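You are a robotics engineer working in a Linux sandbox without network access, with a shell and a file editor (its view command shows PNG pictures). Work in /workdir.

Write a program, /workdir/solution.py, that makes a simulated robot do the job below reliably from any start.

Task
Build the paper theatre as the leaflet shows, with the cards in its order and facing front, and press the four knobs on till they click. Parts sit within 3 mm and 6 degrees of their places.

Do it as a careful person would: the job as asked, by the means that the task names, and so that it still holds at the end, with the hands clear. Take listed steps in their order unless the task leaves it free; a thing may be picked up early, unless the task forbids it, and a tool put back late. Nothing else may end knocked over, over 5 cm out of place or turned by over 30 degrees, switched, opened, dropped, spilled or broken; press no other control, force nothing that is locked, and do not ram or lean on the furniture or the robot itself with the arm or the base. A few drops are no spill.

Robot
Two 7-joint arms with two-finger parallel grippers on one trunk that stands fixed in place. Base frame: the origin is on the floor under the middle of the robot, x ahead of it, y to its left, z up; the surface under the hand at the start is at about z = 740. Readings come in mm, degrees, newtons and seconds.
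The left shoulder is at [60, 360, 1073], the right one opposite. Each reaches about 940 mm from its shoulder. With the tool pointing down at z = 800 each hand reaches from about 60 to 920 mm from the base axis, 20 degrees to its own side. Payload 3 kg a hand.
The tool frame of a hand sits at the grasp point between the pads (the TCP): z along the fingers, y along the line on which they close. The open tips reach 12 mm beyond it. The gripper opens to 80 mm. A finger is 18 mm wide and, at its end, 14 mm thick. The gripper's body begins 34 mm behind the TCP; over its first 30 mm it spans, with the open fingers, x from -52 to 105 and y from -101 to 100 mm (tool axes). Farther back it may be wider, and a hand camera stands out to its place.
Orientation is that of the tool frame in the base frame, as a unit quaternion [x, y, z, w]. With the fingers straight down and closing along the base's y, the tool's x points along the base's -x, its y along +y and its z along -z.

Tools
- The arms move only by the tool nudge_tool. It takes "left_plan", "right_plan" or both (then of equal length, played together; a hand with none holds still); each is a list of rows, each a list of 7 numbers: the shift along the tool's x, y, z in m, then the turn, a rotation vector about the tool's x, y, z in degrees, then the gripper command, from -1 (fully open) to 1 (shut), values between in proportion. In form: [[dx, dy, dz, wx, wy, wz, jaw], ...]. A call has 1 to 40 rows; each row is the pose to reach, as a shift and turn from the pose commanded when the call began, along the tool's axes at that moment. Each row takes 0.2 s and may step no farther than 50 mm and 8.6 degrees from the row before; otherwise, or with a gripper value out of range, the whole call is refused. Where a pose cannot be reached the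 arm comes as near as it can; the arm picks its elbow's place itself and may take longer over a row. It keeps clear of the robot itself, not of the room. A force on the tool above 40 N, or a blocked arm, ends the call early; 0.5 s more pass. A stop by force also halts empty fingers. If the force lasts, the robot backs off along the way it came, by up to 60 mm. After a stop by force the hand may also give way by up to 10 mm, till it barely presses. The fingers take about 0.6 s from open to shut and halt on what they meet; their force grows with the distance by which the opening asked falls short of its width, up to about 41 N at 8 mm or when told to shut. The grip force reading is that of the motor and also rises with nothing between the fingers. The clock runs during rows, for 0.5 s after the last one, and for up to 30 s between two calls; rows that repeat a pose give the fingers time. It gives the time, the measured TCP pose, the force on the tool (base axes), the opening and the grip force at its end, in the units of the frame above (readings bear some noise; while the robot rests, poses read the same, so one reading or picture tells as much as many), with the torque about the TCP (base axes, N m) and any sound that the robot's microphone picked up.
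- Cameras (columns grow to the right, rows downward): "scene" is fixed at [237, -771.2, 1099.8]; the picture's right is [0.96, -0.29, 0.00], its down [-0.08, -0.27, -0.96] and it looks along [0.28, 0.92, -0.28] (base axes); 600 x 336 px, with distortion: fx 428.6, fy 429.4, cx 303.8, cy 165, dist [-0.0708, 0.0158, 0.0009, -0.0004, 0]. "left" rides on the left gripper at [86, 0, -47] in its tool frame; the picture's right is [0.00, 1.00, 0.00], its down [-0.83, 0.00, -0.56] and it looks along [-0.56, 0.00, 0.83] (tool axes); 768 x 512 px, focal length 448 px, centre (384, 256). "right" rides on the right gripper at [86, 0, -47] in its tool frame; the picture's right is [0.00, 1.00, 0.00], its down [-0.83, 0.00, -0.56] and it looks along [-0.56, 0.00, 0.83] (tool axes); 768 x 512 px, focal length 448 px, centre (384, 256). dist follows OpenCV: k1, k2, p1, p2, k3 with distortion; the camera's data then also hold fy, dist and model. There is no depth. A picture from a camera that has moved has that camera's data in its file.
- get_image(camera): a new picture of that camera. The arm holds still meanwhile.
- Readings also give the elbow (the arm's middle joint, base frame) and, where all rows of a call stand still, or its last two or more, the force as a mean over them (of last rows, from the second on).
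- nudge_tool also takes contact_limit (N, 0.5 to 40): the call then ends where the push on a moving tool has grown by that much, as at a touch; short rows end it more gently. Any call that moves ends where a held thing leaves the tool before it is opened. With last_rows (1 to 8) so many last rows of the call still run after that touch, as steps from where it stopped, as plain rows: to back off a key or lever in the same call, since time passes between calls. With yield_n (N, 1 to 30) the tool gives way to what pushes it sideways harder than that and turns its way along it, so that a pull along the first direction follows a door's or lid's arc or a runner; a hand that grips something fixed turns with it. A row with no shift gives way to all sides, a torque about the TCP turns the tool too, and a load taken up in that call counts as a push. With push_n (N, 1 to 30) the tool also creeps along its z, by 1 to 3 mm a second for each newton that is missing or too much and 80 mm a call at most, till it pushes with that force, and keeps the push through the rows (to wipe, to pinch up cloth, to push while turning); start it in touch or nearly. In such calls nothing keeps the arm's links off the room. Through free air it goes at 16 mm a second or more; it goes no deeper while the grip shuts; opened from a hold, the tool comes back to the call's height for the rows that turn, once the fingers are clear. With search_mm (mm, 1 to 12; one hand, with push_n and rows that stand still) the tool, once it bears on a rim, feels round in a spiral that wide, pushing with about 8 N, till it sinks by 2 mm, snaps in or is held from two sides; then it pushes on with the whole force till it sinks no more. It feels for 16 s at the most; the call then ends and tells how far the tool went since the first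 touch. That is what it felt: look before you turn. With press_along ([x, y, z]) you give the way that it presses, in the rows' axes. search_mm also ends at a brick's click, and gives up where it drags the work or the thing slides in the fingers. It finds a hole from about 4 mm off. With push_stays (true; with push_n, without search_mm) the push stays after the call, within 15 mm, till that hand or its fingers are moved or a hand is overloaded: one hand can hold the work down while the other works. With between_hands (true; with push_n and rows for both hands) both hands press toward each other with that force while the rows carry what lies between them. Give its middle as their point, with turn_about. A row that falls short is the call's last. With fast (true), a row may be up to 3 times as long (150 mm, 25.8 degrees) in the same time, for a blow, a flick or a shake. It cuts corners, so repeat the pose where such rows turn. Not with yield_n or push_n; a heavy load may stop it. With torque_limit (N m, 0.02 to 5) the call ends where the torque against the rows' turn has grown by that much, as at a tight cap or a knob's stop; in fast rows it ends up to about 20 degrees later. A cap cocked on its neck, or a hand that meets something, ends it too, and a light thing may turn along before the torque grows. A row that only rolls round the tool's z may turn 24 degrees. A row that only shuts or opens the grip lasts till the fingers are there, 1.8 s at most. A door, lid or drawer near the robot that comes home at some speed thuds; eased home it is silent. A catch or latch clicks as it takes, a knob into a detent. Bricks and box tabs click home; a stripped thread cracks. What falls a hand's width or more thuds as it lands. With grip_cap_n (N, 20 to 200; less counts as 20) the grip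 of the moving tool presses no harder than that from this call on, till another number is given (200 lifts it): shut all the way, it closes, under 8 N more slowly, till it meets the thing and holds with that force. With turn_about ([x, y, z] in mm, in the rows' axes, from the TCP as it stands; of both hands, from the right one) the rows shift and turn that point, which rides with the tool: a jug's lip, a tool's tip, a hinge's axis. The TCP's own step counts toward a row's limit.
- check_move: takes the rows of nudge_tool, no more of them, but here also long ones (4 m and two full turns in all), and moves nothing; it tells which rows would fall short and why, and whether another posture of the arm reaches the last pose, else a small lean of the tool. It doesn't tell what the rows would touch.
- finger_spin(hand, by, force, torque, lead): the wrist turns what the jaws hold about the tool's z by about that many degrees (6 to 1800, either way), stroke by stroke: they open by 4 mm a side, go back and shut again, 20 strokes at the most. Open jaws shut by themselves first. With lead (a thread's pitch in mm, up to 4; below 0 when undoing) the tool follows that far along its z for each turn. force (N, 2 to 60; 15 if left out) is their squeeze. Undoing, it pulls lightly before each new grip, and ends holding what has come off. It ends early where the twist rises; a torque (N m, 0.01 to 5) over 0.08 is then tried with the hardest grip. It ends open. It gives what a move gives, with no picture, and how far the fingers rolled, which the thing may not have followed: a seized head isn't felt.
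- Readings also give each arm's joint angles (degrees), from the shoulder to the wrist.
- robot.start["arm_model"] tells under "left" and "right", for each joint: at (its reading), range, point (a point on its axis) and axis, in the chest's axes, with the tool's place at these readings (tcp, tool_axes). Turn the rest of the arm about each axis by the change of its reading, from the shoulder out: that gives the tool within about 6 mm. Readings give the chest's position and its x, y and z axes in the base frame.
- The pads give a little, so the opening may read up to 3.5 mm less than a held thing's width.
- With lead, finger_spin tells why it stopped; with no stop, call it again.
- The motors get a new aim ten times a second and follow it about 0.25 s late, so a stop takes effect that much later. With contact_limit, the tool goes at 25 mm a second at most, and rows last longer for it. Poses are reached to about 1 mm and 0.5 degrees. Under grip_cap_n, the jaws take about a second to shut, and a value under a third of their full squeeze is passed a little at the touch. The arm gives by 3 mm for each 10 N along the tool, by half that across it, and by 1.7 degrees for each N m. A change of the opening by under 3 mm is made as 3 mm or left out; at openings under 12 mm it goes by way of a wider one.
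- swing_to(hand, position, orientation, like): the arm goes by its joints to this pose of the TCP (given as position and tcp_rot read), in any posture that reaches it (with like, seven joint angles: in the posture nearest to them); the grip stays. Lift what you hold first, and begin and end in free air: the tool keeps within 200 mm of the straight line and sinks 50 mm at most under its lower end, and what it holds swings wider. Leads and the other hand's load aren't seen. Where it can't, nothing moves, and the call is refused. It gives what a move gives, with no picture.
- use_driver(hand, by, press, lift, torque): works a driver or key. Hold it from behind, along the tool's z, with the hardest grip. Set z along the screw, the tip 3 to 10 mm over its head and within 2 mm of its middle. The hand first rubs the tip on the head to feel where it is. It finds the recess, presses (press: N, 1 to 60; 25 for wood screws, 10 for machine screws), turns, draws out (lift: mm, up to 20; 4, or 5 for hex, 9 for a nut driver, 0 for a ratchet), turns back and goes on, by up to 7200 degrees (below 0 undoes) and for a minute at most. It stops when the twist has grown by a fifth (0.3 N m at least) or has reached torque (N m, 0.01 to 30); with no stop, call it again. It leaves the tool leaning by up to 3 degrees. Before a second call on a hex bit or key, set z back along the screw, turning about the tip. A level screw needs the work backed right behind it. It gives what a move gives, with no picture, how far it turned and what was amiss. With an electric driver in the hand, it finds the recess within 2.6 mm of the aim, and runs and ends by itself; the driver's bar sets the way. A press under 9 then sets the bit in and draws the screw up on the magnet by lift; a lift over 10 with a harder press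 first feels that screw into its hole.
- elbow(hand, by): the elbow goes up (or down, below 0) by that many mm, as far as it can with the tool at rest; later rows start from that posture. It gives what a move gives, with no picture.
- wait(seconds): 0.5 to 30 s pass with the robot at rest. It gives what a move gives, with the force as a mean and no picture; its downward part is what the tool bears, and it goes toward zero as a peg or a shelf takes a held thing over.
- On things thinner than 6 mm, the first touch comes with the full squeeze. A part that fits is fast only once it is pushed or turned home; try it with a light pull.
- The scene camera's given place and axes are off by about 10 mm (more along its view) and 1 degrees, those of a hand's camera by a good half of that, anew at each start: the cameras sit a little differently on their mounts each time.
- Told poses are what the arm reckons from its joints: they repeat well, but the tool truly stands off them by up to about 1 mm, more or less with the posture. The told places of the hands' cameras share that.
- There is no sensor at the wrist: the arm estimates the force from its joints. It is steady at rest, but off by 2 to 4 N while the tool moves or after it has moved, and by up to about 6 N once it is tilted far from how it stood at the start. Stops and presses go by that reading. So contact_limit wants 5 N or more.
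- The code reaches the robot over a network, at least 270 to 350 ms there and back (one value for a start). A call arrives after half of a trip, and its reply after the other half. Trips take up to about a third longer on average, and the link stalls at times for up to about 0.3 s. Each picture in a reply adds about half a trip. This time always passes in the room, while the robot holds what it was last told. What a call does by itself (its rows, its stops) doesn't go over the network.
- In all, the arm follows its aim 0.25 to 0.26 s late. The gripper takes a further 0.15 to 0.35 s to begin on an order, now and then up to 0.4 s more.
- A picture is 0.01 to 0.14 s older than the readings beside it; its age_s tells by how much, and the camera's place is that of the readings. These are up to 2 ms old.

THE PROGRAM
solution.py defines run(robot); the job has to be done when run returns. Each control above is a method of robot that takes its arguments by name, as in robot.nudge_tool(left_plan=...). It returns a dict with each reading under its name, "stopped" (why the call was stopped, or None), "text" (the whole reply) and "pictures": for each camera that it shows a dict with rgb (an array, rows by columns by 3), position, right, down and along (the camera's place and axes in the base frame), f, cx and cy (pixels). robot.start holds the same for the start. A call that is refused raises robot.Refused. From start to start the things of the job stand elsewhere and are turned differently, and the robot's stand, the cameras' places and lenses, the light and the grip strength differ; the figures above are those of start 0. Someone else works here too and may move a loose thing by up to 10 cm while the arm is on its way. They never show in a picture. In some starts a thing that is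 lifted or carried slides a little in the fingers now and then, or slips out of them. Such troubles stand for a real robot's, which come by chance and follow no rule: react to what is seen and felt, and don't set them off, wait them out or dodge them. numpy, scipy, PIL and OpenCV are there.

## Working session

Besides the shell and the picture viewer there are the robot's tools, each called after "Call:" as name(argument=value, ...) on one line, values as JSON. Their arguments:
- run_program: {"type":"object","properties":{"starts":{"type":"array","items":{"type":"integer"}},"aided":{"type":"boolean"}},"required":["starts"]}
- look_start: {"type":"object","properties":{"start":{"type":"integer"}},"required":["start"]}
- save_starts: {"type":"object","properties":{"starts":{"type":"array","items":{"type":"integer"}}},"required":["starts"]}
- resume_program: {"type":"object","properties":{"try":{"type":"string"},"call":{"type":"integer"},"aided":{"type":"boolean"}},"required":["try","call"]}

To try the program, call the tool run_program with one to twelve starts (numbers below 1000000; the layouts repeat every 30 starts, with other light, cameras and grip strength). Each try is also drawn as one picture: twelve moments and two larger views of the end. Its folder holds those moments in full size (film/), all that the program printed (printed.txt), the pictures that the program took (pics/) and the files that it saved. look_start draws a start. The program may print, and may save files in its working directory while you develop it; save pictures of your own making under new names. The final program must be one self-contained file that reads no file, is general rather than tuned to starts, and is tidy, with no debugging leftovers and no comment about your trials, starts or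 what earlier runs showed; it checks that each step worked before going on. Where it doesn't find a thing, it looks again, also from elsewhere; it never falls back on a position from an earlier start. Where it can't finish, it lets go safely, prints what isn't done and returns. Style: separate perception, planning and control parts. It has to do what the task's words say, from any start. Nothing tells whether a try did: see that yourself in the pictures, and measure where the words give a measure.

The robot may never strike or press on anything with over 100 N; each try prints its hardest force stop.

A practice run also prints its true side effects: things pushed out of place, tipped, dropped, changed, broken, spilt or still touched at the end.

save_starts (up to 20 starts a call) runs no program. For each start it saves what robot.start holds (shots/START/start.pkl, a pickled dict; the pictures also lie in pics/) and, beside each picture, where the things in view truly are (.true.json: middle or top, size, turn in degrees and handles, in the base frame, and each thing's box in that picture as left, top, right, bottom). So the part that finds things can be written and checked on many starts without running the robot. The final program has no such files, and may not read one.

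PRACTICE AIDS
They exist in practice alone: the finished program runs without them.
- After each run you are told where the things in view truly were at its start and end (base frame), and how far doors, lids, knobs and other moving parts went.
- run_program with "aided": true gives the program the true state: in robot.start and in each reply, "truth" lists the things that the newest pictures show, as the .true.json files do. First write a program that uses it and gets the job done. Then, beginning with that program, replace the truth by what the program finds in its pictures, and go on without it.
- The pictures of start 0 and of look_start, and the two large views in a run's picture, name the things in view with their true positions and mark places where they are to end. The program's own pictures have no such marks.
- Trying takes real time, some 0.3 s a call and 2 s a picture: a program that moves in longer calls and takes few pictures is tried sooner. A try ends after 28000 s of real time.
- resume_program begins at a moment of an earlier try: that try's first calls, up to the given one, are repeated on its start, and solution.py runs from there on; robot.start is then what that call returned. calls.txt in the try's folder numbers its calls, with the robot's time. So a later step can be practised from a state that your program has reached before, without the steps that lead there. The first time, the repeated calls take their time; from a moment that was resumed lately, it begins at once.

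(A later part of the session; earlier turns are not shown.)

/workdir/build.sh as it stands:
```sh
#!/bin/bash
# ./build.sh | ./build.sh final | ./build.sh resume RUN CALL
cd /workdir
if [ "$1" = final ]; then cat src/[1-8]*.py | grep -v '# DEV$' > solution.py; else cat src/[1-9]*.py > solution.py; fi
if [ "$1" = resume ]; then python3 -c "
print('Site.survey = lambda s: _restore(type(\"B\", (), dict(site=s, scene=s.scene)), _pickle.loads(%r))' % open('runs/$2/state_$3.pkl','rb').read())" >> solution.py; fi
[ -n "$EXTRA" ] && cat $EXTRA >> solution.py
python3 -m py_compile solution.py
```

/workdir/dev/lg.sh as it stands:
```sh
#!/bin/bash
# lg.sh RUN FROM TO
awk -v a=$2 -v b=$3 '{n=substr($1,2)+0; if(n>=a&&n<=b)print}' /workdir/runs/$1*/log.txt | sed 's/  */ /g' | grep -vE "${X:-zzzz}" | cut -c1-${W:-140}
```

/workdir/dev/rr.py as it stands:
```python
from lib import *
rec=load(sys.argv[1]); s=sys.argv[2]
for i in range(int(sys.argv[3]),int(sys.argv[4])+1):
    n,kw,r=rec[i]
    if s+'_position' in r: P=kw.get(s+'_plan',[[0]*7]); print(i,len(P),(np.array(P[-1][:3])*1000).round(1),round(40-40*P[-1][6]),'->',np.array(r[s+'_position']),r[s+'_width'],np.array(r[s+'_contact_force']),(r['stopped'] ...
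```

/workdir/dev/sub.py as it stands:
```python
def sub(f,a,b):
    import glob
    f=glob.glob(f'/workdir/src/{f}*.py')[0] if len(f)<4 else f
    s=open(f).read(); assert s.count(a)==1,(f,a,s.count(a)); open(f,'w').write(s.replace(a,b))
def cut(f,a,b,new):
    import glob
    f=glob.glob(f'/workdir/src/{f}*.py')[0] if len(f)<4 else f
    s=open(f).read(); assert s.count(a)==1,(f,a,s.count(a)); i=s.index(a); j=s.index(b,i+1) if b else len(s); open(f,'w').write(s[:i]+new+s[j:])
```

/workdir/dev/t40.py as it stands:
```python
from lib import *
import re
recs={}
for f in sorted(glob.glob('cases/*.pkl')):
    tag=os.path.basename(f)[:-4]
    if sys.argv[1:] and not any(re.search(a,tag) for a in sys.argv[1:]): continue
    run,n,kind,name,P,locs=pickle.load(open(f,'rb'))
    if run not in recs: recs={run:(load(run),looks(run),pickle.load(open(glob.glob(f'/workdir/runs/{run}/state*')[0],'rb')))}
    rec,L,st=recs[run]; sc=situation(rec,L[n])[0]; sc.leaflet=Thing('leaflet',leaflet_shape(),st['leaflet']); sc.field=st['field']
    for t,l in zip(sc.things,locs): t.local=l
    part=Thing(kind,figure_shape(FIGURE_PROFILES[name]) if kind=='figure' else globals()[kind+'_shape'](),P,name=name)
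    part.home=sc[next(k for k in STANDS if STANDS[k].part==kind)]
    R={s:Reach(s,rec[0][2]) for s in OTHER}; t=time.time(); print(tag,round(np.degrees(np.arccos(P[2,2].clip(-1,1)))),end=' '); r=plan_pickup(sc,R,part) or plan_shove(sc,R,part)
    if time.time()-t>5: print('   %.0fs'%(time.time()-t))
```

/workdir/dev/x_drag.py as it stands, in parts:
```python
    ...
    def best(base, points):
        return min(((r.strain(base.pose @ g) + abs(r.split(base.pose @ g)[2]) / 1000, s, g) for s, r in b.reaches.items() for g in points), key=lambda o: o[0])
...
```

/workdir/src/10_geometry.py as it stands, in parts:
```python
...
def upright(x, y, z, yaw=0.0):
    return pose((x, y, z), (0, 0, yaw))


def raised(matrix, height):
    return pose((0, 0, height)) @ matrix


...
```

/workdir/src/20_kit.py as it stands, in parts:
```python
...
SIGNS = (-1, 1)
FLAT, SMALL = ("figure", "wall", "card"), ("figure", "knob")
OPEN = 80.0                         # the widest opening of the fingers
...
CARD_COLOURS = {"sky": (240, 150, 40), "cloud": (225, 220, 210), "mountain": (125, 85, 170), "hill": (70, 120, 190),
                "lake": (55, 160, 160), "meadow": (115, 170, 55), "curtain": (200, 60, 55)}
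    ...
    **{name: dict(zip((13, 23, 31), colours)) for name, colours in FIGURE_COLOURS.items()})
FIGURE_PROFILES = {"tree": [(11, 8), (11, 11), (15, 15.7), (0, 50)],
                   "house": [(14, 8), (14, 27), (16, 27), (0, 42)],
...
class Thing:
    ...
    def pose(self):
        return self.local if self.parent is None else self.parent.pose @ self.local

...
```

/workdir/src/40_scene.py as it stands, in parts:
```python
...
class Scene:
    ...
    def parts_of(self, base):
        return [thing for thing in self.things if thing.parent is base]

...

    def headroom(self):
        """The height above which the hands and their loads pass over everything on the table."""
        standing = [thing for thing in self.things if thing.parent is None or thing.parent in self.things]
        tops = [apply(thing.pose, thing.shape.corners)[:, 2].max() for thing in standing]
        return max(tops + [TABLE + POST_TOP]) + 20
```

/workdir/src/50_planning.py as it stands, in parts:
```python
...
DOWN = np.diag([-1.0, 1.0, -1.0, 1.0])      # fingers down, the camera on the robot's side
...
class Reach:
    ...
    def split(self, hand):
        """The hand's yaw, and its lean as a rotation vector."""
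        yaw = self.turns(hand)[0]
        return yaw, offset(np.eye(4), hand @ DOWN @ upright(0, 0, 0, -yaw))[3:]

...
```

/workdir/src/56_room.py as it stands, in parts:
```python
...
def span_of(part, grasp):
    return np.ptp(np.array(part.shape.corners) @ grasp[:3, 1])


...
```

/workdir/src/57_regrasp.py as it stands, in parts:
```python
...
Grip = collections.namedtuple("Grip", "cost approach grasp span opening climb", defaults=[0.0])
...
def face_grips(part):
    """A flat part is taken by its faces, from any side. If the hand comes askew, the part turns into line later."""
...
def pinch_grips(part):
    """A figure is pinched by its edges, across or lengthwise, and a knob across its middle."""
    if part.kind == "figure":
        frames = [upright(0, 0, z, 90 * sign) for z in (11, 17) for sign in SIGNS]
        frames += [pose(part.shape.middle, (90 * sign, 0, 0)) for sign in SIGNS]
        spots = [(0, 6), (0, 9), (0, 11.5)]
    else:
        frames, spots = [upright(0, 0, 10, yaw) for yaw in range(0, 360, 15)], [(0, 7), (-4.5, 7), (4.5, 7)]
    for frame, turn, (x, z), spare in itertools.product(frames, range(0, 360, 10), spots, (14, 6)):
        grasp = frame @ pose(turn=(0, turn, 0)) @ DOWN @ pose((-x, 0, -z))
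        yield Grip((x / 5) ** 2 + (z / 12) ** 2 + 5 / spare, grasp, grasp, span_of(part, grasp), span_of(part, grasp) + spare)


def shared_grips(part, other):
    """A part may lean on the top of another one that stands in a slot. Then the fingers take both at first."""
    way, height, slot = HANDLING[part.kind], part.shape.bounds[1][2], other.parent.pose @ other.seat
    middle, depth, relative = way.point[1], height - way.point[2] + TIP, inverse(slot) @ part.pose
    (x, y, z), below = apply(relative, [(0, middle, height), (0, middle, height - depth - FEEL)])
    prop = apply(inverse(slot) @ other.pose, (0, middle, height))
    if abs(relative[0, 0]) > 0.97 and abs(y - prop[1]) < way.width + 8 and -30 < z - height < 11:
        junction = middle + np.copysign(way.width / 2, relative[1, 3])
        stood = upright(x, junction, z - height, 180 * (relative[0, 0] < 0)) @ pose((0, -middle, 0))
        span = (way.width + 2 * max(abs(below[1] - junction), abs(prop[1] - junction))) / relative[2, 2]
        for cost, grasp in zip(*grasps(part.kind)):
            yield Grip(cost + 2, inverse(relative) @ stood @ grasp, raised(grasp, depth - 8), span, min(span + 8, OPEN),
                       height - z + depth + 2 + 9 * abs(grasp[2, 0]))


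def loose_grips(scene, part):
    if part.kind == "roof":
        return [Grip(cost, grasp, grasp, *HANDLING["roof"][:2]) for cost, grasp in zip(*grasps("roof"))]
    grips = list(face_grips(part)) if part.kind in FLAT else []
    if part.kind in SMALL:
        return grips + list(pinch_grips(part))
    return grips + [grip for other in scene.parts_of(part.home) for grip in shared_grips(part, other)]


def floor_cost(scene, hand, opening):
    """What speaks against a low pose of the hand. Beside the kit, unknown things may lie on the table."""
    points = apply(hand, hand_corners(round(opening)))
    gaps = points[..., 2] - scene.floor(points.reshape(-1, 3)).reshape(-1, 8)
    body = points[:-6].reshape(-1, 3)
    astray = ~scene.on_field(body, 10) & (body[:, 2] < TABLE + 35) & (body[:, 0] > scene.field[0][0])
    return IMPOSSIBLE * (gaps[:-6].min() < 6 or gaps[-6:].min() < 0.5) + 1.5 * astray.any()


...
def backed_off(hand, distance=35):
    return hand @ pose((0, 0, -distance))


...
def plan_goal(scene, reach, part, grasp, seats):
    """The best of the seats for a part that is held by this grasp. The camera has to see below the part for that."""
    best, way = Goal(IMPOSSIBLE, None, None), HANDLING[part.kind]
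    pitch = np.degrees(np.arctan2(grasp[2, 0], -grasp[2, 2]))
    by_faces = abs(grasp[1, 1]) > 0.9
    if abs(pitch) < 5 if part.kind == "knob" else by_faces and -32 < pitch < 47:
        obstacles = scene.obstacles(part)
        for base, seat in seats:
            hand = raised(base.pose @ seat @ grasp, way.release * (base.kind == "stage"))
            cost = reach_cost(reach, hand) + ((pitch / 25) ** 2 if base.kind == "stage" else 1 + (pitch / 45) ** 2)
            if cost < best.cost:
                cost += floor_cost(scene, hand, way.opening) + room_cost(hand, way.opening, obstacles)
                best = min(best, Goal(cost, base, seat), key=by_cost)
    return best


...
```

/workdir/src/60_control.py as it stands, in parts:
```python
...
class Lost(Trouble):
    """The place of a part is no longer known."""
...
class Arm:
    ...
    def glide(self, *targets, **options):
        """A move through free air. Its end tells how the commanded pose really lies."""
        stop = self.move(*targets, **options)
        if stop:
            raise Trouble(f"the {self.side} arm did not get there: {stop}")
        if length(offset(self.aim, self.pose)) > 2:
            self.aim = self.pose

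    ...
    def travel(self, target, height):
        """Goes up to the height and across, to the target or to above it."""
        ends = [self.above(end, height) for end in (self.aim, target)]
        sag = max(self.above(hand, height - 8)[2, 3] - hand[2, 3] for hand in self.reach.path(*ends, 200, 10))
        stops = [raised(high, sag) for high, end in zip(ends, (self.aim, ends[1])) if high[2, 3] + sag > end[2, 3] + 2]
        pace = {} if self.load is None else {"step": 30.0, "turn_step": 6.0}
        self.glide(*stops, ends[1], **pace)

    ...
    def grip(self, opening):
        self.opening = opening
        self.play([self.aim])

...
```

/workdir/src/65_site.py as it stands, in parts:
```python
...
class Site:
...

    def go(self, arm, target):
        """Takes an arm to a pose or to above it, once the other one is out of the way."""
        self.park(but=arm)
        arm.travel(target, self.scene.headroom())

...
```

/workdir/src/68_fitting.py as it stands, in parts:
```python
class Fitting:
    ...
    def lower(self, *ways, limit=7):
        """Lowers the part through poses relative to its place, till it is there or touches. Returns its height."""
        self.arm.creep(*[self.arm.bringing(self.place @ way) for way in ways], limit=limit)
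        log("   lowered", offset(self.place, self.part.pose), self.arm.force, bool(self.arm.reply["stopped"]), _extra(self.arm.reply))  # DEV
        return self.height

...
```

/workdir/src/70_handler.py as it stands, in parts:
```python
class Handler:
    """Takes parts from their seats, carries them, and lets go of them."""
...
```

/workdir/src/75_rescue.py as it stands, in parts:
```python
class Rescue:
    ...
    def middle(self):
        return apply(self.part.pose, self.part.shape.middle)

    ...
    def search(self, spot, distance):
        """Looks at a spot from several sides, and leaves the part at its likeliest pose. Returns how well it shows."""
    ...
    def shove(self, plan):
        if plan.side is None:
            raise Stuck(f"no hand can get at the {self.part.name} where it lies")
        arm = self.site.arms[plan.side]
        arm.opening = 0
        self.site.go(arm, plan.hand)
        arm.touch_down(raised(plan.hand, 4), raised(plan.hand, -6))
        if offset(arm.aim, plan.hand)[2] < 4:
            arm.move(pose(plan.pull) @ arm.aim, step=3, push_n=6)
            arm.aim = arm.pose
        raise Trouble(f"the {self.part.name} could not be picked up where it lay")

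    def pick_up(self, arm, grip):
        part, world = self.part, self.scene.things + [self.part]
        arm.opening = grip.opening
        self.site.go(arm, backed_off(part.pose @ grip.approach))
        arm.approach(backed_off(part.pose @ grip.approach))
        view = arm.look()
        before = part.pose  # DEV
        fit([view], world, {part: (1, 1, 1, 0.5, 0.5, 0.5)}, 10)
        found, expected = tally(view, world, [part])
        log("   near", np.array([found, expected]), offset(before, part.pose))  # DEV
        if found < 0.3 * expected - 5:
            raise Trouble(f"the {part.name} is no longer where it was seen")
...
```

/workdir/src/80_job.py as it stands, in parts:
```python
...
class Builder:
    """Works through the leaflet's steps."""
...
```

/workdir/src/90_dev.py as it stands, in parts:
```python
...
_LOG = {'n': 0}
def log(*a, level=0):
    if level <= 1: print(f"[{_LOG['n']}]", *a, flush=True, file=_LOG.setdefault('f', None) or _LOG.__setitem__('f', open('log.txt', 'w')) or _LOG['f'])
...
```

View /tmp/m.png

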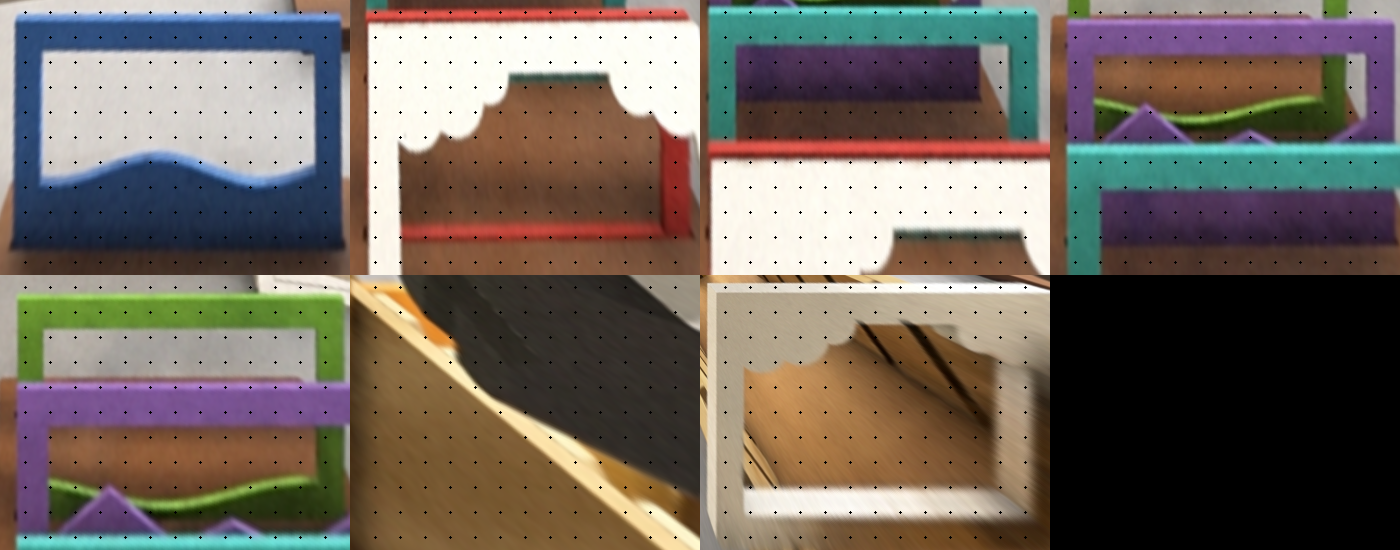

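```bash
cd /workdir/dev && cat > /tmp/e.py <<'EOF'
from sub import *
sub('20','''FIGURE_PROFILES = {''','''# Most cards are frames. These are their narrow bars: the middle of a piece (x and z), and the way across it.
UPPER_BARS = [(x, 93, 0) for x in (-38, 0, 38)] + [(60.5 * side, 72, 90) for side in SIGNS]
LOWER_BARS = [(x, 6, 0) for x in (-25, 0, 25)]
BARS = dict(dict.fromkeys(CARD_COLOURS, UPPER_BARS), sky=[], cloud=LOWER_BARS, curtain=LOWER_BARS)
BAR_WIDTH = 14.0
FIGURE_PROFILES = {''')
sub('56','''    return np.ptp(np.array(part.shape.corners) @ grasp[:3, 1])
''','''    span = np.ptp(np.array(part.shape.corners) @ grasp[:3, 1])
    return BAR_WIDTH if part.kind == "card" and span > OPEN else min(span, OPEN)
''')
cut('57','''    """A figure is pinched by its edges''','def shared_grips(','''    """A figure is pinched by its edges, across or lengthwise, a card by one bar of its frame, and a knob by its middle."""
    if part.kind == "figure":
        frames = [upright(0, 0, z, 90 * sign) for z in (11, 17) for sign in SIGNS]
        frames += [pose(part.shape.middle, (90 * sign, 0, 0)) for sign in SIGNS]
        turns, spots = range(0, 360, 10), [(0, 6), (0, 9), (0, 11.5)]
    elif part.kind == "card":
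        frames = [pose((x, 0, z), (0, way, 0)) @ pose(turn=(90 * sign, 0, 0)) for x, z, way in BARS[part.name] for sign in SIGNS]
        turns, spots = (0, 180), [(0, 4), (0, 8), (0, 11.5)]
    else:
        frames = [upright(0, 0, 10, yaw) for yaw in range(0, 360, 15)]
        turns, spots = range(0, 360, 10), [(0, 7), (-4.5, 7), (4.5, 7)]
    for frame, turn, (x, z), spare in itertools.product(frames, turns, spots, (14, 6)):
        grasp = frame @ pose(turn=(0, turn, 0)) @ DOWN @ pose((-x, 0, -z))
        cost, span = (x / 5) ** 2 + (z / 12) ** 2 + 5 / spare + 3 * (part.kind == "card"), span_of(part, grasp)
        yield Grip(cost, grasp, grasp, span, span + spare)


''')
cut('57','''    grips = list(face_grips(part))''','def floor_cost(','''    grips = [*(face_grips(part) if part.kind != "knob" else ()), *(pinch_grips(part) if part.kind != "wall" else ())]
    return grips + [grip for other in scene.parts_of(part.home) if part.kind not in SMALL for grip in shared_grips(part, other)]


''')
sub('40','''    def headroom(self):
        """The height above which the hands and their loads pass over everything on the table."""
''','''    def headroom(self, *loose):
        """The height above which the hands and their loads pass over everything on the table."""
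''')
sub('40','for thing in standing]','for thing in (*standing, *loose)]')
sub('65','def go(self, arm, target):','def go(self, arm, target, *loose):')
sub('65','arm.travel(target, self.scene.headroom())','arm.travel(target, self.scene.headroom(*loose))')
sub('75','self.site.go(arm, backed_off(part.pose @ grip.approach))','self.site.go(arm, backed_off(part.pose @ grip.approach), part)')
sub('75','self.site.go(arm, plan.hand)','self.site.go(arm, plan.hand, self.part)')
EOF
PYTHONPATH=. python3 /tmp/e.py; time python3 t40.py | sed 's/  */ /g; s/array//' | cut -c1-110
```

```text
0cloud 90 [0] pickup 5.2 ('left', ([ 65.5 , 0. , -95.85, -0. , -90. , -0. ]), -15, 23)
0house 0 [0] pickup 0.71 ('right', ([ 0., 0., -32., -0., -0., -180.]), 0, 21)
0knob 0 [0] pickup 1.7 ('right', ([ 0., 0., -17., 0., 0., 60.]), 0, 30)
0lake 18 [0] pickup 2.25 ('left', ([-55.67, 0. , -90. , 0. , 0. , 0. ]), -15, 26)
0wall 95 [0] pickup 8.36 ('right', ([ 3.89, -2.5 , 8.6 , -0. , -120. , -0. ]), 36, 39)
 10s
12boat 0 [0] pickup 1.51 ('right', ([ 3.16, 0. , -34.8 , 23.49, -0. , -178.46]), 0, 21)
 6s
12cloud 4 [0] pickup 1.72 ('left', ([ 0., 0., -90., 0., 0., 0.]), 0, 19)
12hill 90 [0] pickup 5.87 ('left', ([-70.42, 0. , -27.79, 0. , 45. , 0. ]), -36, 30)
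 19s
12house 0 [0] pickup 0.86 ('left', ([ 0., 0., -32., 0., 0., 0.]), 0, 21)
12knob 0 [0] pickup 1.7 ('right', ([ 0., 0., -17., 0., 0., 15.]), 0, 30)
12wall 39 [0] pickup 2.36 ('right', ([ 21.6, -2.5, -112. , -0. , -0. , -180. ]), -15, 34)
2house 90 [0] pickup 7.52 ('left', ([ 0. , -11.5 , -11. , -69.28, -69.28, -69.28]), 0, 46)
2knob 132 [0] pickup inf None
[0] shove 0.0 left [ 35.71 -13. 0. ]
2meadow 1 [0] pickup 2.13 ('left', ([ 45.85, 0. , -90. , 0. , 0. , 0. ]), 0, 19)
2mountain 28 [0] pickup 2.6 ('left', ([ 26.2, 0. , -90. , 0. , 0. , 0. ]), -28, 32)
2tree 90 [0] pickup inf None
[0] shove 0.01 left [-29.11 -24.43 0. ]
2wall 86 [0] pickup 7.21 ('left', ([ 54. , -2.5 , -93.8 , 127.28, -0. , -127.28]), 42, 47)
3boat 95 [0] pickup inf None
[0] shove 0.49 left [ 15.32 -12.86 0. ]
3curtain 15 [0] pickup 1.89 ('left', ([ 0., 0., -90., 0., 0., 0.]), -15, 26)
3knob 0 [0] pickup 1.71 ('left', ([ 0., 0., -17., 0., 0., -90.]), 0, 31)
3lake 4 [0] pickup 1.9 ('left', ([ 0., 0., -100., 0., 0., 0.]), 0, 19)
3tree 108 [0] pickup inf None
[0] shove 0.2 left [18.79 6.84 0. ]
3wall 3 [0] pickup 1.74 ('right', ([ 0. , -2.5, -102. , -0. , -0. , -180. ]), 0, 30)
4curtain 4 [0] pickup 1.7 ('left', ([ 0., 0., -90., 0., 0., 0.]), 0, 19)
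4house 0 [0] pickup 0.7 ('left', ([ 0., 0., -32., 0., 0., 0.]), 0, 21)
4knob 0 [0] pickup 1.7 ('left', ([ 0., 0., -17., 0., 0., 90.]), 0, 31)
4lake 28 [0] pickup 2.14 ('left', ([ 0., 0., -100., 0., 0., 0.]), -15, 23)
4tree 62 [0] pickup 9.64 ('right', ([ -0. , 5.64, -19.05, 54.34, 54.34, -77.6 ]), 0, 44)
 5s
4wall 23 [0] pickup 3.03 ('right', ([ 0. , -2.5, -116. , -0. , -0. , -180. ]), -23, 64)
9boat 90 [0] pickup 13.14 ('left', ([ -0. , 11.5 , -23. , -0. , 127.28, -127.28]), 0, 60)
9curtain 4 [0] pickup 1.72 ('left', ([ 0., 0., -90., 0., 0., 0.]), 0, 19)
9hill 76 [0] pickup 3.21 ('left', ([ -11.11, 0. , -91.46, -23.49, 0. , -178.46]), -15, 26)
 6s
9knob 0 [0] pickup 2.24 ('right', ([ 0., 0., -17., 0., 0., 0.]), 0, 31)
9tree 114 [0] pickup 5.74 ('left', ([ 15. , 0. , -12.25, -0. , -90. , -0. ]), -15, 25)
 7s
9wall 81 [0] pickup inf None
[0] shove 1.29 right [20. 0. 0.]
real	1m50.397s
user	1m50.064s
sys	0m0.281s
```

```bash
cd /workdir/dev && cat > /tmp/e.py <<'EOF'
from sub import *
sub('57','''            if cost < best.cost:
                cost += max(access_cost''','''            if cost < best.cost and np.ptp(points[:, 2]) < 38:
                cost += max(access_cost''')
EOF
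PYTHONPATH=. python3 /tmp/e.py; cat > x_drop2.py <<'EOF'


# pretend slips in the normal order of the build
_RATE = dict(figure=0.35, wall=0.0, card=0.45, roof=0.4, knob=0.3)
_lift0 = Handler.lift
def _lift(H, arm, part, grasp):
    _lift0(H, arm, part, grasp)
    sc = H.scene; rng = _LOG.setdefault('rng', np.random.default_rng(int(sc['stage'].pose[0, 3] * 100)))
    if getattr(part, '_dropped', 0) or rng.random() > _RATE[part.kind]: return
    part._dropped = 1; _LOG['b'].setbacks = 0
    if rng.random() < 0.6: arm.glide(raised(arm.aim, rng.uniform(30, 110)))
    else:
        shift = (sc['stage'].pose[:3, 3] - arm.aim[:3, 3]) * (1, 1, 0) * rng.uniform(0.05, 0.95)
        H.site.go(arm, pose(shift) @ arm.aim @ upright(0, 0, 0, rng.uniform(-15, 15)))
    arm.load = None; arm.grip(arm.width + 10); log('DROP', part.name)
    raise Lost(part, 'was dropped')
Handler.lift = _lift
_adv0 = Builder.advance
def _adv(b, steps): _LOG['b'] = b; _adv0(b, steps)
Builder.advance = _adv
_print = print
def print(*a, **k):
    if k or not str(a[0]).startswith('Setback'): _print(*a, **k)
EOF
cd ..; EXTRA=dev/x_drop2.py ./build.sh
```

```text
(no output)
```

Call:
run_program(starts=[1,5,6,7,8,10,11,15])

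```text
start 1: the program ran to its end; ended at 1293 s after 547 calls; force stops 0; side effects: none; picture: runs/032_start1/film.png
truly, at the start (base frame, mm): theatre stage middle [684.0, 77.0, 809.0], turned 157.0 degrees; side wall middle [767.0, -116.0, 801.0], turned -55.0 degrees; side wall middle [807.0, -173.0, 801.0], turned 125.0 degrees; sky card middle [825.0, 327.0, 795.0], turned -88.0 degrees; cloud card middle [619.0, 320.0, 795.0], turned -88.0 degrees; mountain card middle [743.0, 324.0, 795.0], turned -88.0 degrees; hill card middle [577.0, 318.0, 795.0], turned -88.0 degrees; lake card middle [703.0, 323.0, 795.0], turned -88.0 degrees; meadow card middle [783.0, 325.0, 795.0], turned -88.0 degrees; curtain card middle [661.0, 321.0, 795.0], turned -88.0 degrees; theatre roof middle [604.0, -163.0, 760.0], turned -87.0 degrees; tree figure middle [504.0, 78.0, 771.0], turned -101.0 degrees; house figure middle [524.0, 186.0, 767.0], turned -101.0 degrees; boat figure middle [514.0, 132.0, 769.0], turned -101.0 degrees; roof knob middle [498.0, -101.0, 759.0], turned -92.0 degrees; roof knob middle [497.0, -146.0, 759.0], turned -92.0 degrees
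truly, at the end (base frame, mm): theatre stage middle [676.0, 51.0, 809.0], turned 179.0 degrees; side wall middle [607.0, 36.0, 804.0], turned -1.0 degrees; side wall middle [743.0, 33.0, 804.0], turned 179.0 degrees; sky card middle [673.0, -10.0, 808.0], turned 179.0 degrees; mountain card middle [675.0, 20.0, 808.0], turned 179.0 degrees; hill card middle [674.0, 35.0, 808.0], turned 179.0 degrees; lake card middle [676.0, 50.0, 808.0], turned 179.0 degrees; meadow card middle [675.0, 65.0, 808.0], turned 179.0 degrees; curtain card middle [677.0, 80.0, 808.0], turned 179.0 degrees; theatre roof middle [675.0, 35.0, 880.0], turned -2.0 degrees; tree figure middle [729.0, 111.0, 775.0], turned 179.0 degrees; house figure middle [677.0, 113.0, 771.0], turned 179.0 degrees; boat figure middle [625.0, 114.0, 773.0], turned 178.0 degrees; roof knob middle [755.0, -45.0, 749.0], turned 161.0 degrees; roof knob middle [497.0, -146.0, 759.0], turned -92.0 degrees; roof knob middle [495.0, -190.0, 759.0], turned -92.0 degrees
Not done: knob, knob, knob, knob
real 1180 cpu 147

start 5: the program ran to its end; ended at 1585 s after 683 calls; force stops 0; side effects: none; picture: runs/032_start5/film.png
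truly, at the start (base frame, mm): theatre stage middle [584.0, 44.0, 809.0], turned 68.0 degrees; side wall middle [655.0, -203.0, 801.0], turned -88.0 degrees; side wall middle [657.0, -273.0, 801.0], turned 92.0 degrees; sky card middle [721.0, 256.0, 795.0], turned -94.0 degrees; cloud card middle [515.0, 268.0, 795.0], turned -94.0 degrees; mountain card middle [639.0, 261.0, 795.0], turned -94.0 degrees; hill card middle [473.0, 271.0, 795.0], turned -94.0 degrees; lake card middle [599.0, 263.0, 795.0], turned -94.0 degrees; meadow card middle [679.0, 258.0, 795.0], turned -94.0 degrees; curtain card middle [557.0, 266.0, 795.0], turned -94.0 degrees; theatre roof middle [504.0, -224.0, 760.0], turned -90.0 degrees; tree figure middle [413.0, -48.0, 771.0], turned -91.0 degrees; house figure middle [415.0, 62.0, 767.0], turned -91.0 degrees; boat figure middle [414.0, 7.0, 769.0], turned -91.0 degrees; roof knob middle [383.0, -170.0, 759.0], turned -83.0 degrees; roof knob middle [388.0, -214.0, 759.0], turned -83.0 degrees
truly, at the end (base frame, mm): theatre stage middle [625.0, 41.0, 809.0], turned 51.0 degrees; side wall middle [570.0, -1.0, 804.0], turned 51.0 degrees; side wall middle [656.0, 104.0, 804.0], turned -129.0 degrees; mountain card middle [601.0, 60.0, 808.0], turned 51.0 degrees; hill card middle [613.0, 52.0, 808.0], turned 51.0 degrees; meadow card middle [636.0, 32.0, 808.0], turned 51.0 degrees; curtain card middle [648.0, 22.0, 808.0], turned 51.0 degrees; theatre roof middle [613.0, 51.0, 880.0], turned -129.0 degrees; tree figure middle [640.0, -38.0, 775.0], turned -129.0 degrees; house figure middle [673.0, 2.0, 771.0], turned -129.0 degrees; boat figure middle [706.0, 42.0, 773.0], turned -129.0 degrees; roof knob middle [531.0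, 18.0, 877.0], turned -69.0 degrees; roof knob middle [596.0, -35.0, 877.0], turned -69.0 degrees; purple brush pen middle [478.0, -563.0, 759.0], turned -90.0 degrees; red brush pen middle [478.0, -525.0, 759.0], turned -90.0 degrees; yellow brush pen middle [478.0, -599.0, 759.0], turned -90.0 degrees
The theatre is built.
real 1498 cpu 157

start 6: the program ran to its end; ended at 1872 s after 789 calls; force stops 1, the hardest at 40 N; side effects: none; picture: runs/032_start6/film.png
truly, at the start (base frame, mm): theatre stage middle [737.0, 36.0, 809.0], turned -72.0 degrees; side wall middle [822.0, -172.0, 801.0], turned -59.0 degrees; side wall middle [859.0, -232.0, 801.0], turned 121.0 degrees; sky card middle [868.0, 295.0, 795.0], turned -81.0 degrees; cloud card middle [664.0, 261.0, 795.0], turned -81.0 degrees; mountain card middle [787.0, 281.0, 795.0], turned -81.0 degrees; hill card middle [623.0, 254.0, 795.0], turned -81.0 degrees; lake card middle [747.0, 275.0, 795.0], turned -81.0 degrees; meadow card middle [827.0, 288.0, 795.0], turned -81.0 degrees; curtain card middle [706.0, 268.0, 795.0], turned -81.0 degrees; theatre roof middle [648.0, -195.0, 760.0], turned -91.0 degrees; tree figure middle [550.0, 46.0, 771.0], turned -84.0 degrees; house figure middle [538.0, 156.0, 767.0], turned -84.0 degrees; boat figure middle [544.0, 101.0, 769.0], turned -84.0 degrees; roof knob middle [537.0, -116.0, 759.0], turned -85.0 degrees; roof knob middle [541.0, -161.0, 759.0], turned -85.0 degrees
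truly, at the end (base frame, mm): theatre stage middle [704.0, 13.0, 809.0], turned -95.0 degrees; side wall middle [725.0, 80.0, 804.0], turned -94.0 degrees; side wall middle [715.0, -56.0, 804.0], turned 85.0 degrees; sky card middle [765.0, 8.0, 808.0], turned -94.0 degrees; cloud card middle [750.0, 10.0, 808.0], turned -94.0 degrees; mountain card middle [735.0, 11.0, 808.0], turned -94.0 degrees; hill card middle [720.0, 11.0, 808.0], turned -94.0 degrees; lake card middle [705.0, 13.0, 808.0], turned -94.0 degrees; meadow card middle [690.0, 14.0, 808.0], turned -94.0 degrees; curtain card middle [675.0, 15.0, 808.0], turned -94.0 degrees; theatre roof middle [720.0, 12.0, 880.0], turned -95.0 degrees; tree figure middle [646.0, 70.0, 775.0], turned -95.0 degrees; house figure middle [642.0, 18.0, 771.0], turned -95.0 degrees; boat figure middle [638.0, -34.0, 773.0], turned -95.0 degrees; roof knob middle [684.0, 93.0, 877.0], turned -95.0 degrees; roof knob middle [768.0, 86.0, 877.0], turned -170.0 degrees
The theatre is built.
real 1718 cpu 215

start 7: the program ran to its end; ended at 1427 s after 606 calls; force stops 0; side effects: none; picture: runs/032_start7/film.png
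truly, at the start (base frame, mm): theatre stage middle [686.0, 111.0, 809.0], turned 155.0 degrees; side wall middle [732.0, -150.0, 801.0], turned -86.0 degrees; side wall middle [737.0, -220.0, 801.0], turned 94.0 degrees; sky card middle [699.0, 326.0, 795.0], turned -92.0 degrees; cloud card middle [493.0, 333.0, 795.0], turned -92.0 degrees; mountain card middle [617.0, 328.0, 795.0], turned -92.0 degrees; hill card middle [451.0, 334.0, 795.0], turned -92.0 degrees; lake card middle [577.0, 330.0, 795.0], turned -92.0 degrees; meadow card middle [657.0, 327.0, 795.0], turned -92.0 degrees; curtain card middle [535.0, 331.0, 795.0], turned -92.0 degrees; theatre roof middle [559.0, -182.0, 760.0], turned -93.0 degrees; tree figure middle [484.0, 16.0, 771.0], turned -93.0 degrees; house figure middle [489.0, 126.0, 767.0], turned -93.0 degrees; boat figure middle [486.0, 71.0, 769.0], turned -93.0 degrees; roof knob middle [440.0, -66.0, 759.0], turned -87.0 degrees; roof knob middle [443.0, -111.0, 759.0], turned -87.0 degrees
truly, at the end (base frame, mm): theatre stage middle [695.0, 78.0, 809.0], turned 163.0 degrees; side wall middle [625.0, 83.0, 804.0], turned -17.0 degrees; side wall middle [756.0, 43.0, 804.0], turned 163.0 degrees; sky card middle [678.0, 20.0, 808.0], turned 163.0 degrees; mountain card middle [685.0, 48.0, 808.0], turned 163.0 degrees; hill card middle [691.0, 63.0, 808.0], turned 163.0 degrees; theatre roof middle [690.0, 63.0, 880.0], turned -17.0 degrees; roof knob middle [604.0, 45.0, 877.0], turned -77.0 degrees; roof knob middle [628.0, 125.0, 877.0], turned -76.0 degrees; roof knob middle [777.0, 81.0, 877.0], turned -76.0 degrees; roof knob middle [753.0, 0.0, 877.0], turned 122.0 degrees; yellow brush pen middle [527.0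, -549.0, 759.0], turned -90.0 degrees; purple brush pen middle [527.0, -513.0, 759.0], turned -90.0 degrees; red brush pen middle [527.0, -476.0, 759.0], turned -90.0 degrees; pink brush pen middle [527.0, -441.0, 759.0], turned -90.0 degrees; pen rest middle [517.0, -440.0, 750.0], turned -90.0 degrees
The theatre is built.
real 1294 cpu 140

start 8: the program ran to its end; ended at 336 s after 131 calls; force stops 0; side effects: none; picture: runs/032_start8/film.png
truly, at the start (base frame, mm): theatre stage middle [620.0, -73.0, 809.0], turned -12.0 degrees; side wall middle [750.0, -299.0, 801.0], turned -100.0 degrees; side wall middle [738.0, -367.0, 801.0], turned 80.0 degrees; sky card middle [755.0, 172.0, 795.0], turned -89.0 degrees; cloud card middle [548.0, 169.0, 795.0], turned -89.0 degrees; mountain card middle [672.0, 171.0, 795.0], turned -89.0 degrees; hill card middle [506.0, 168.0, 795.0], turned -89.0 degrees; lake card middle [632.0, 170.0, 795.0], turned -89.0 degrees; meadow card middle [713.0, 171.0, 795.0], turned -89.0 degrees; curtain card middle [590.0, 169.0, 795.0], turned -89.0 degrees; theatre roof middle [577.0, -289.0, 760.0], turned -85.0 degrees; tree figure middle [457.0, -92.0, 771.0], turned -98.0 degrees; house figure middle [473.0, 17.0, 767.0], turned -98.0 degrees; boat figure middle [465.0, -38.0, 769.0], turned -98.0 degrees; roof knob middle [441.0, -255.0, 759.0], turned -79.0 degrees; roof knob middle [449.0, -299.0, 759.0], turned -79.0 degrees
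truly, at the end (base frame, mm): theatre stage middle [610.0, -98.0, 809.0], turned -1.0 degrees; side wall middle [750.0, -299.0, 801.0], turned -100.0 degrees; side wall middle [738.0, -367.0, 801.0], turned 80.0 degrees; sky card middle [755.0, 172.0, 795.0], turned -89.0 degrees; cloud card middle [548.0, 169.0, 795.0], turned -89.0 degrees; mountain card middle [672.0, 171.0, 795.0], turned -89.0 degrees; hill card middle [506.0, 168.0, 795.0], turned -89.0 degrees; lake card middle [632.0, 170.0, 795.0], turned -89.0 degrees; meadow card middle [713.0, 171.0, 795.0], turned -89.0 degrees; curtain card middle [590.0, 169.0, 795.0], turned -89.0 degrees; theatre roof middle [577.0, -289.0, 760.0], turned -85.0 degrees; tree figure middle [557.0, -159.0, 775.0], turned -1.0 degrees; house figure middle [527.0, -60.0, 760.0], turned -92.0 degrees; boat figure middle [465.0, -38.0, 769.0], turned -98.0 degrees; roof knob middle [441.0, -255.0, 759.0], turned -79.0 degrees; roof knob middle [449.0, -299.0, 759.0], turned -79.0 degrees
Not done: house, boat, wall, wall, sky, cloud, mountain, hill, lake, meadow, curtain, roof, knob, knob, knob, knob
real 308 cpu 72

start 10: the program ran to its end; ended at 217 s after 80 calls; force stops 0; side effects: none; picture: runs/032_start10/film.png
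truly, at the start (base frame, mm): theatre stage middle [557.0, 38.0, 809.0], turned -14.0 degrees; side wall middle [632.0, -152.0, 801.0], turned -69.0 degrees; side wall middle [657.0, -217.0, 801.0], turned 111.0 degrees; sky card middle [649.0, 280.0, 795.0], turned -85.0 degrees; cloud card middle [443.0, 262.0, 795.0], turned -85.0 degrees; mountain card middle [567.0, 273.0, 795.0], turned -85.0 degrees; hill card middle [401.0, 258.0, 795.0], turned -85.0 degrees; lake card middle [526.0, 269.0, 795.0], turned -85.0 degrees; meadow card middle [607.0, 276.0, 795.0], turned -85.0 degrees; curtain card middle [485.0, 266.0, 795.0], turned -85.0 degrees; theatre roof middle [473.0, -188.0, 760.0], turned -85.0 degrees; tree figure middle [345.0, 21.0, 771.0], turned -108.0 degrees; house figure middle [380.0, 125.0, 767.0], turned -108.0 degrees; boat figure middle [363.0, 73.0, 769.0], turned -108.0 degrees; roof knob middle [360.0, -98.0, 759.0], turned -98.0 degrees; roof knob middle [354.0, -143.0, 759.0], turned -98.0 degrees
truly, at the end (base frame, mm): theatre stage middle [557.0, 38.0, 809.0], turned -14.0 degrees; side wall middle [632.0, -152.0, 801.0], turned -69.0 degrees; side wall middle [657.0, -217.0, 801.0], turned 111.0 degrees; sky card middle [649.0, 280.0, 795.0], turned -85.0 degrees; cloud card middle [443.0, 262.0, 795.0], turned -85.0 degrees; mountain card middle [567.0, 273.0, 795.0], turned -85.0 degrees; hill card middle [401.0, 258.0, 795.0], turned -85.0 degrees; lake card middle [526.0, 269.0, 795.0], turned -85.0 degrees; meadow card middle [607.0, 276.0, 795.0], turned -85.0 degrees; curtain card middle [485.0, 266.0, 795.0], turned -85.0 degrees; theatre roof middle [473.0, -188.0, 760.0], turned -85.0 degrees; tree figure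 middle [345.0, 21.0, 771.0], turned -108.0 degrees; house figure middle [458.0, 116.0, 742.0], turned 166.0 degrees; boat figure middle [363.0, 73.0, 769.0], turned -108.0 degrees; roof knob middle [360.0, -98.0, 759.0], turned -98.0 degrees; roof knob middle [354.0, -143.0, 759.0], turned -98.0 degrees
Not done: tree, house, boat, wall, wall, sky, cloud, mountain, hill, lake, meadow, curtain, roof, knob, knob, knob, knob
real 214 cpu 57

start 11: the program ran to its end; ended at 1832 s after 773 calls; force stops 0; side effects: none; picture: runs/032_start11/film.png
truly, at the start (base frame, mm): theatre stage middle [625.0, -96.0, 809.0], turned 62.0 degrees; side wall middle [740.0, -273.0, 801.0], turned -87.0 degrees; side wall middle [744.0, -342.0, 801.0], turned 93.0 degrees; sky card middle [732.0, 114.0, 795.0], turned -98.0 degrees; cloud card middle [527.0, 141.0, 795.0], turned -98.0 degrees; mountain card middle [650.0, 125.0, 795.0], turned -98.0 degrees; hill card middle [486.0, 147.0, 795.0], turned -98.0 degrees; lake card middle [610.0, 131.0, 795.0], turned -98.0 degrees; meadow card middle [690.0, 120.0, 795.0], turned -98.0 degrees; curtain card middle [569.0, 136.0, 795.0], turned -98.0 degrees; theatre roof middle [580.0, -375.0, 760.0], turned -100.0 degrees; tree figure middle [458.0, -127.0, 771.0], turned -95.0 degrees; house figure middle [467.0, -18.0, 767.0], turned -95.0 degrees; boat figure middle [463.0, -72.0, 769.0], turned -95.0 degrees; roof knob middle [460.0, -294.0, 759.0], turned -89.0 degrees; roof knob middle [460.0, -339.0, 759.0], turned -89.0 degrees
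truly, at the end (base frame, mm): theatre stage middle [660.0, -143.0, 809.0], turned 34.0 degrees; side wall middle [595.0, -168.0, 804.0], turned 34.0 degrees; side wall middle [708.0, -92.0, 804.0], turned -146.0 degrees; sky card middle [627.0, -92.0, 808.0], turned 34.0 degrees; cloud card middle [635.0, -105.0, 808.0], turned -146.0 degrees; hill card middle [652.0, -130.0, 808.0], turned 34.0 degrees; lake card middle [660.0, -142.0, 808.0], turned 34.0 degrees; meadow card middle [668.0, -155.0, 808.0], turned 34.0 degrees; curtain card middle [677.0, -167.0, 808.0], turned 34.0 degrees; theatre roof middle [651.0, -130.0, 880.0], turned -147.0 degrees; tree figure middle [651.0, -223.0, 775.0], turned -146.0 degrees; house figure middle [695.0, -195.0, 771.0], turned -146.0 degrees; boat figure middle [738.0, -166.0, 773.0], turned 34.0 degrees; roof knob middle [635.0, -186.0, 863.0], turned 119.0 degrees; roof knob middle [460.0, -339.0, 759.0], turned -89.0 degrees; roof knob middle [461.0, -384.0, 759.0], turned -89.0 degrees
Not done: knob, knob, knob
real 1794 cpu 263

start 15: the program ran to its end; ended at 265 s after 97 calls; force stops 0; side effects: none; picture: runs/032_start15/film.png
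truly, at the start (base frame, mm): theatre stage middle [671.0, -8.0, 809.0], turned 107.0 degrees; side wall middle [794.0, -222.0, 801.0], turned -77.0 degrees; side wall middle [809.0, -290.0, 801.0], turned 103.0 degrees; sky card middle [836.0, 200.0, 795.0], turned -97.0 degrees; cloud card middle [631.0, 225.0, 795.0], turned -97.0 degrees; mountain card middle [754.0, 210.0, 795.0], turned -97.0 degrees; hill card middle [589.0, 230.0, 795.0], turned -97.0 degrees; lake card middle [714.0, 215.0, 795.0], turned -97.0 degrees; meadow card middle [794.0, 205.0, 795.0], turned -97.0 degrees; curtain card middle [673.0, 220.0, 795.0], turned -97.0 degrees; theatre roof middle [618.0, -261.0, 760.0], turned -93.0 degrees; tree figure middle [502.0, -95.0, 771.0], turned -104.0 degrees; roof knob middle [493.0, -188.0, 759.0], turned -92.0 degrees; roof knob middle [491.0, -233.0, 759.0], turned -92.0 degrees; roof knob middle [490.0, -278.0, 759.0], turned -92.0 degrees; roof knob middle [489.0, -323.0, 759.0], turned -92.0 degrees
truly, at the end (base frame, mm): theatre stage middle [671.0, -8.0, 809.0], turned 107.0 degrees; side wall middle [794.0, -222.0, 801.0], turned -77.0 degrees; side wall middle [809.0, -290.0, 801.0], turned 103.0 degrees; sky card middle [836.0, 200.0, 795.0], turned -97.0 degrees; cloud card middle [631.0, 225.0, 795.0], turned -97.0 degrees; mountain card middle [754.0, 210.0, 795.0], turned -97.0 degrees; hill card middle [589.0, 230.0, 795.0], turned -97.0 degrees; lake card middle [714.0, 215.0, 795.0], turned -97.0 degrees; meadow card middle [794.0, 205.0, 795.0], turned -97.0 degrees; curtain card middle [673.0, 220.0, 795.0], turned -97.0 degrees; theatre roof middle [618.0, -261.0, 760.0], turned -93.0 degrees; tree figure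 middle [502.0, -95.0, 771.0], turned -104.0 degrees; house figure middle [730.0, 10.0, 771.0], turned -73.0 degrees; boat figure middle [594.0, 9.0, 760.0], turned -103.0 degrees; roof knob middle [493.0, -188.0, 759.0], turned -92.0 degrees; roof knob middle [491.0, -233.0, 759.0], turned -92.0 degrees
Not done: tree, boat, wall, wall, sky, cloud, mountain, hill, lake, meadow, curtain, roof, knob, knob, knob, knob
real 249 cpu 57
```

```bash
cd /workdir/dev && cat > rs2.py <<'EOF'
import glob,re,sys
for d in sorted(glob.glob(f'/workdir/runs/{sys.argv[1]}*')):
    print('\n==',d.split('/')[-1],end='')
    for l in open(d+'/log.txt'):
        n,*w=l.split(); t=' '.join(w)
        if w[0]=='DROP' or 'slipped' in t: print(f'\n{n} {w[1] if w[0]=="DROP" else "REAL "+w[2]}:',end='')
        elif w[0]=='LOCATED': v=[float(x) for x in re.findall(r'-?\d+\.?\d*',t)]; loc=f' z{v[2]-740:.0f}/up{v[5]:.1f}'
        elif w[0]=='pickup': print(loc,'P'+w[1],end='')
        elif w[0]=='shove': print(' S'+w[1],end='')
        elif w[0] in('stroke','HANDED','SET','FAILED','MOVED'): print(' '+w[0][:3].lower(),end='')
        elif w[0]=='GOAL': print(' ->'+w[2],end='')
        elif w[0].startswith('TROUBLE') and not re.search('dropped|slipped|where it lay',t): print(f' !{n}'+t[8:50],end='')
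        elif 'force' in t: print(' FORCE',n,end='')
EOF
python3 rs2.py 032
```

```text
== 032_start1
[44] house: z2/up-0.0 P11.16 ->None set z2/up-0.0 P7.25 han ![128]the other hand did not get hold of the hou ![129] putting back 10.0 set z2/up-0.0 P5.08 han ->stage
[241] tree:
[321] sky: fai
[370] cloud:
[512] knob: z8/up-1.0 Pinf S10.0 ![530]no hand can get at the knob where it lies z9/up-1.0 Pinf S10.0 ![546]no hand can get at the knob where it lies
== 032_start10
[46] house: z3/up-0.0 Pinf S10.0 ![63]no hand can get at the house where it lies z2/up-0.0 Pinf S10.0 ![79]no hand can get at the house where it lies
== 032_start11
[155] cloud: z98/up0.6 P1.77 ->card
[282] lake: z56/up0.4 P2.28 ->card
[402] knob: z15/up-1.0 Pinf S0.0
[466] knob: z133/up-1.0 Pinf S0.0 z123/up0.0 Pinf S0.25 z122/up0.0 Pinf S0.18 z122/up0.0 Pinf S0.04 z123/up0.0 Pinf S0.17 z123/up0.1 Pinf S0.0 z123/up0.1 Pinf S0.0 z123/up0.1 Pinf S0.0 z122/up0.1 Pinf S0.0 z126/up0.3 Pinf S0.0 z127/up0.4 Pinf S0.0
== 032_start15
[61] boat: z20/up0.0 Pinf S10.0 ![79]no hand can get at the boat where it lies z21/up0.0 Pinf S10.0 ![95]no hand can get at the boat where it lies
== 032_start5
[43] house: z29/up0.1 P4.0 han ->stage
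[120] boat: z41/up1.0 P2.8 ->stage fai mov fai mov ![197]the hand cannot get to the place of the bo ![197] putting back 1.11 mov
[283] sky:
[324] cloud:
[373] mountain: z39/up0.6 P4.44 ->card
[445] hill:
[535] roof: z91/up0.4 P1.52 ->stage
[610] knob:
== 032_start6
[60] boat:
[172] cloud: z83/up0.0 P4.84 ->card
[325] meadow: z18/up-0.0 Pinf S2.13 z18/up0.0 P7.35 ![370]the fingers did not get round the meadow z18/up0.0 P7.35 han ->stage mov ![439]the curtain is not where it was z11/up-0.2 Pinf S0.0 FORCE [459] z11/up-0.2 Pinf S0.0 z11/up-0.2 Pinf S0.0 z11/up-0.2 Pinf S0.0 z11/up-0.2 Pinf S0.0 z10/up-0.2 P7.36 han ->stage
[652] knob: z9/up1.0 P0.73 ->stage
[699] knob:
[754] knob:
== 032_start7
[92] boat: z8/up-0.2 Pinf S0.0 z3/up0.0 Pinf S0.0 z3/up0.0 P10.86 ->None set z4/up0.1 P7.1 han ->figure
[411] roof: mov FORCE [465] FORCE [481]
[513] knob: z9/up0.0 P4.99 ->None
[539] REAL knob: z8/up-0.0 P4.91 ->None set z10/up1.0 P1.45 ->stage
== 032_start8
[44] tree:
[98] house: z20/up0.0 Pinf S10.0 ![114]no hand can get at the house where it lies z20/up-0.0 Pinf S10.0 ![130]no hand can get at the house where it lies
```

```bash
cd /workdir/dev; export X="follow|then|try|up [0-9]| at " W=125; ./lg.sh 032_start11 155 235; echo; ./lg.sh 032_start6 366 400; python3 rr.py 032_start6 left 456 460
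```

```text
[155] DROP cloud
[155] TROUBLE the cloud was dropped
[164] LOCATED cloud [622.96 -7.63 948.8 ] up [ 0.04 -0.01 1. ] top towards [0. 0.04] [-22.93 0. ]
[172] LOCATED cloud [622.13 -6.39 947.39] up [-0.03 -0.04 1. ] top towards [ 0.04 -0.03] [-10.08 0.18]
[180] LOCATED cloud [ 401.76 -179.75 775.27] up [0.07 0.99 0.15] top towards [-0.97 -0.19] [-23.01 0.08]
[188] LOCATED cloud [604.03 113.5 837.53] up [-0.74 0.19 0.64] top towards [-0.22 -0.73] [12.11 0.85]
[197] LOCATED cloud [603.31 114.03 837.82] up [-0.74 0.2 0.64] top towards [-0.22 -0.73] [27.79 0.83]
[200] near [36.75 41.05] [-1.46 0.32 -0.29 0.21 -0.16 0.05]
[201] short -2.0 [ 0.1 1.2 -0.6]
[204] closed 1.7 [-0.3 2.7 0.5]
[215] GAUGED 0.84 [ 0.21 0.02 -1.57 0.27 0.07 0.13]
[215] GOAL 1.0 card rack [ -0.22 0. -96.43 0. -0.07 0. ]
[218] in hand [19.47 0.87] [ 0.94 -0.44 -1.39 -0.04 -0.05 -0.07] | alt [20.52 0.89] [0.75 0.51 0.28]
[221] in hand [18.04 0.84] [ 0.89 -0.42 -1.36 -0.06 -0.13 -0.05] | alt [17.94 0.84] [0.75 0.56 0.3 ]
[222] lowered [-0.08 -0.43 1.35 -0.18 -1.19 -0.28] [0. 1.2 3.1] False {}
[225] VERIFY cloud 0.71 [ 0.82 0.95 0.04 1.8 0.04 -0.59]
[225] PICK cloud left 0.17 [ 0. 0. -100. 0. 0. 0.]
[229] focus 0.68 [ 0.85 -1.17 -0.02 0.62 0.01 -0.57]
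[231] gripped 1.7 40.0 [ 2.4 1.8 -1.5] [ 0.03 -0.52 -0.4 0.03 0.22 0.25]
[234] in hand [19. 0.86] [ 0.86 -0.43 -0.09 0.1 0.31 -0.07] | alt [19.59 0.87] [0.78 0.11 0.37]

[367] near [41.17 41.84] [-0.17 -0.29 0.49 0.16 -0.05 0.13]
[369] short 32.0 [1.1 0.1 0.8]
[370] TROUBLE the fingers did not get round the meadow
[378] LOCATED meadow [797.36 240.96 758.75] up [-0. 1. 0.01] top towards [-0.98 -0.2 ] [47.87 0.9 ]
[386] LOCATED meadow [797.21 240.97 758.12] up [-0. 1. 0.] top towards [-0.98 -0.2 ] [49.64 0.87]
[389] near [41.93 42.23] [-0.44 -0.27 0.34 0.14 -0.07 0.08]
[390] short -2.0 [ 1. -0.1 3.2]
[395] closed 9.4 [ 2.1 -0.3 5.7]
456 19 [-45.8  -0.1  41.4] 0 -> [638.3 215.9 909.9] 0.0 [ 0.4 -0.4  1.3] 
457 34 [  0.    0.  141.3] 0 -> [638.  216.2 769.5] 0.0 [2.  0.5 1.8] 34 (left hand): the force on the tool changed by as muc
458 1 [ 0.   0.  -0.5] 0 -> [638.1 216.2 769.5] 0.0 [0.8 0.9 4.6] 
459 7 [-18.8   6.8   0. ] 0 -> [642.1 213.2 769.4] 0.0 [ 0.5 -0.1  0.8] 3 (left hand): the force on the tool passed its limit a
460 1 [0. 0. 0.] 18 -> [642.3 213.1 769.5] 18.0 [0.7 0.5 0.7] 
```

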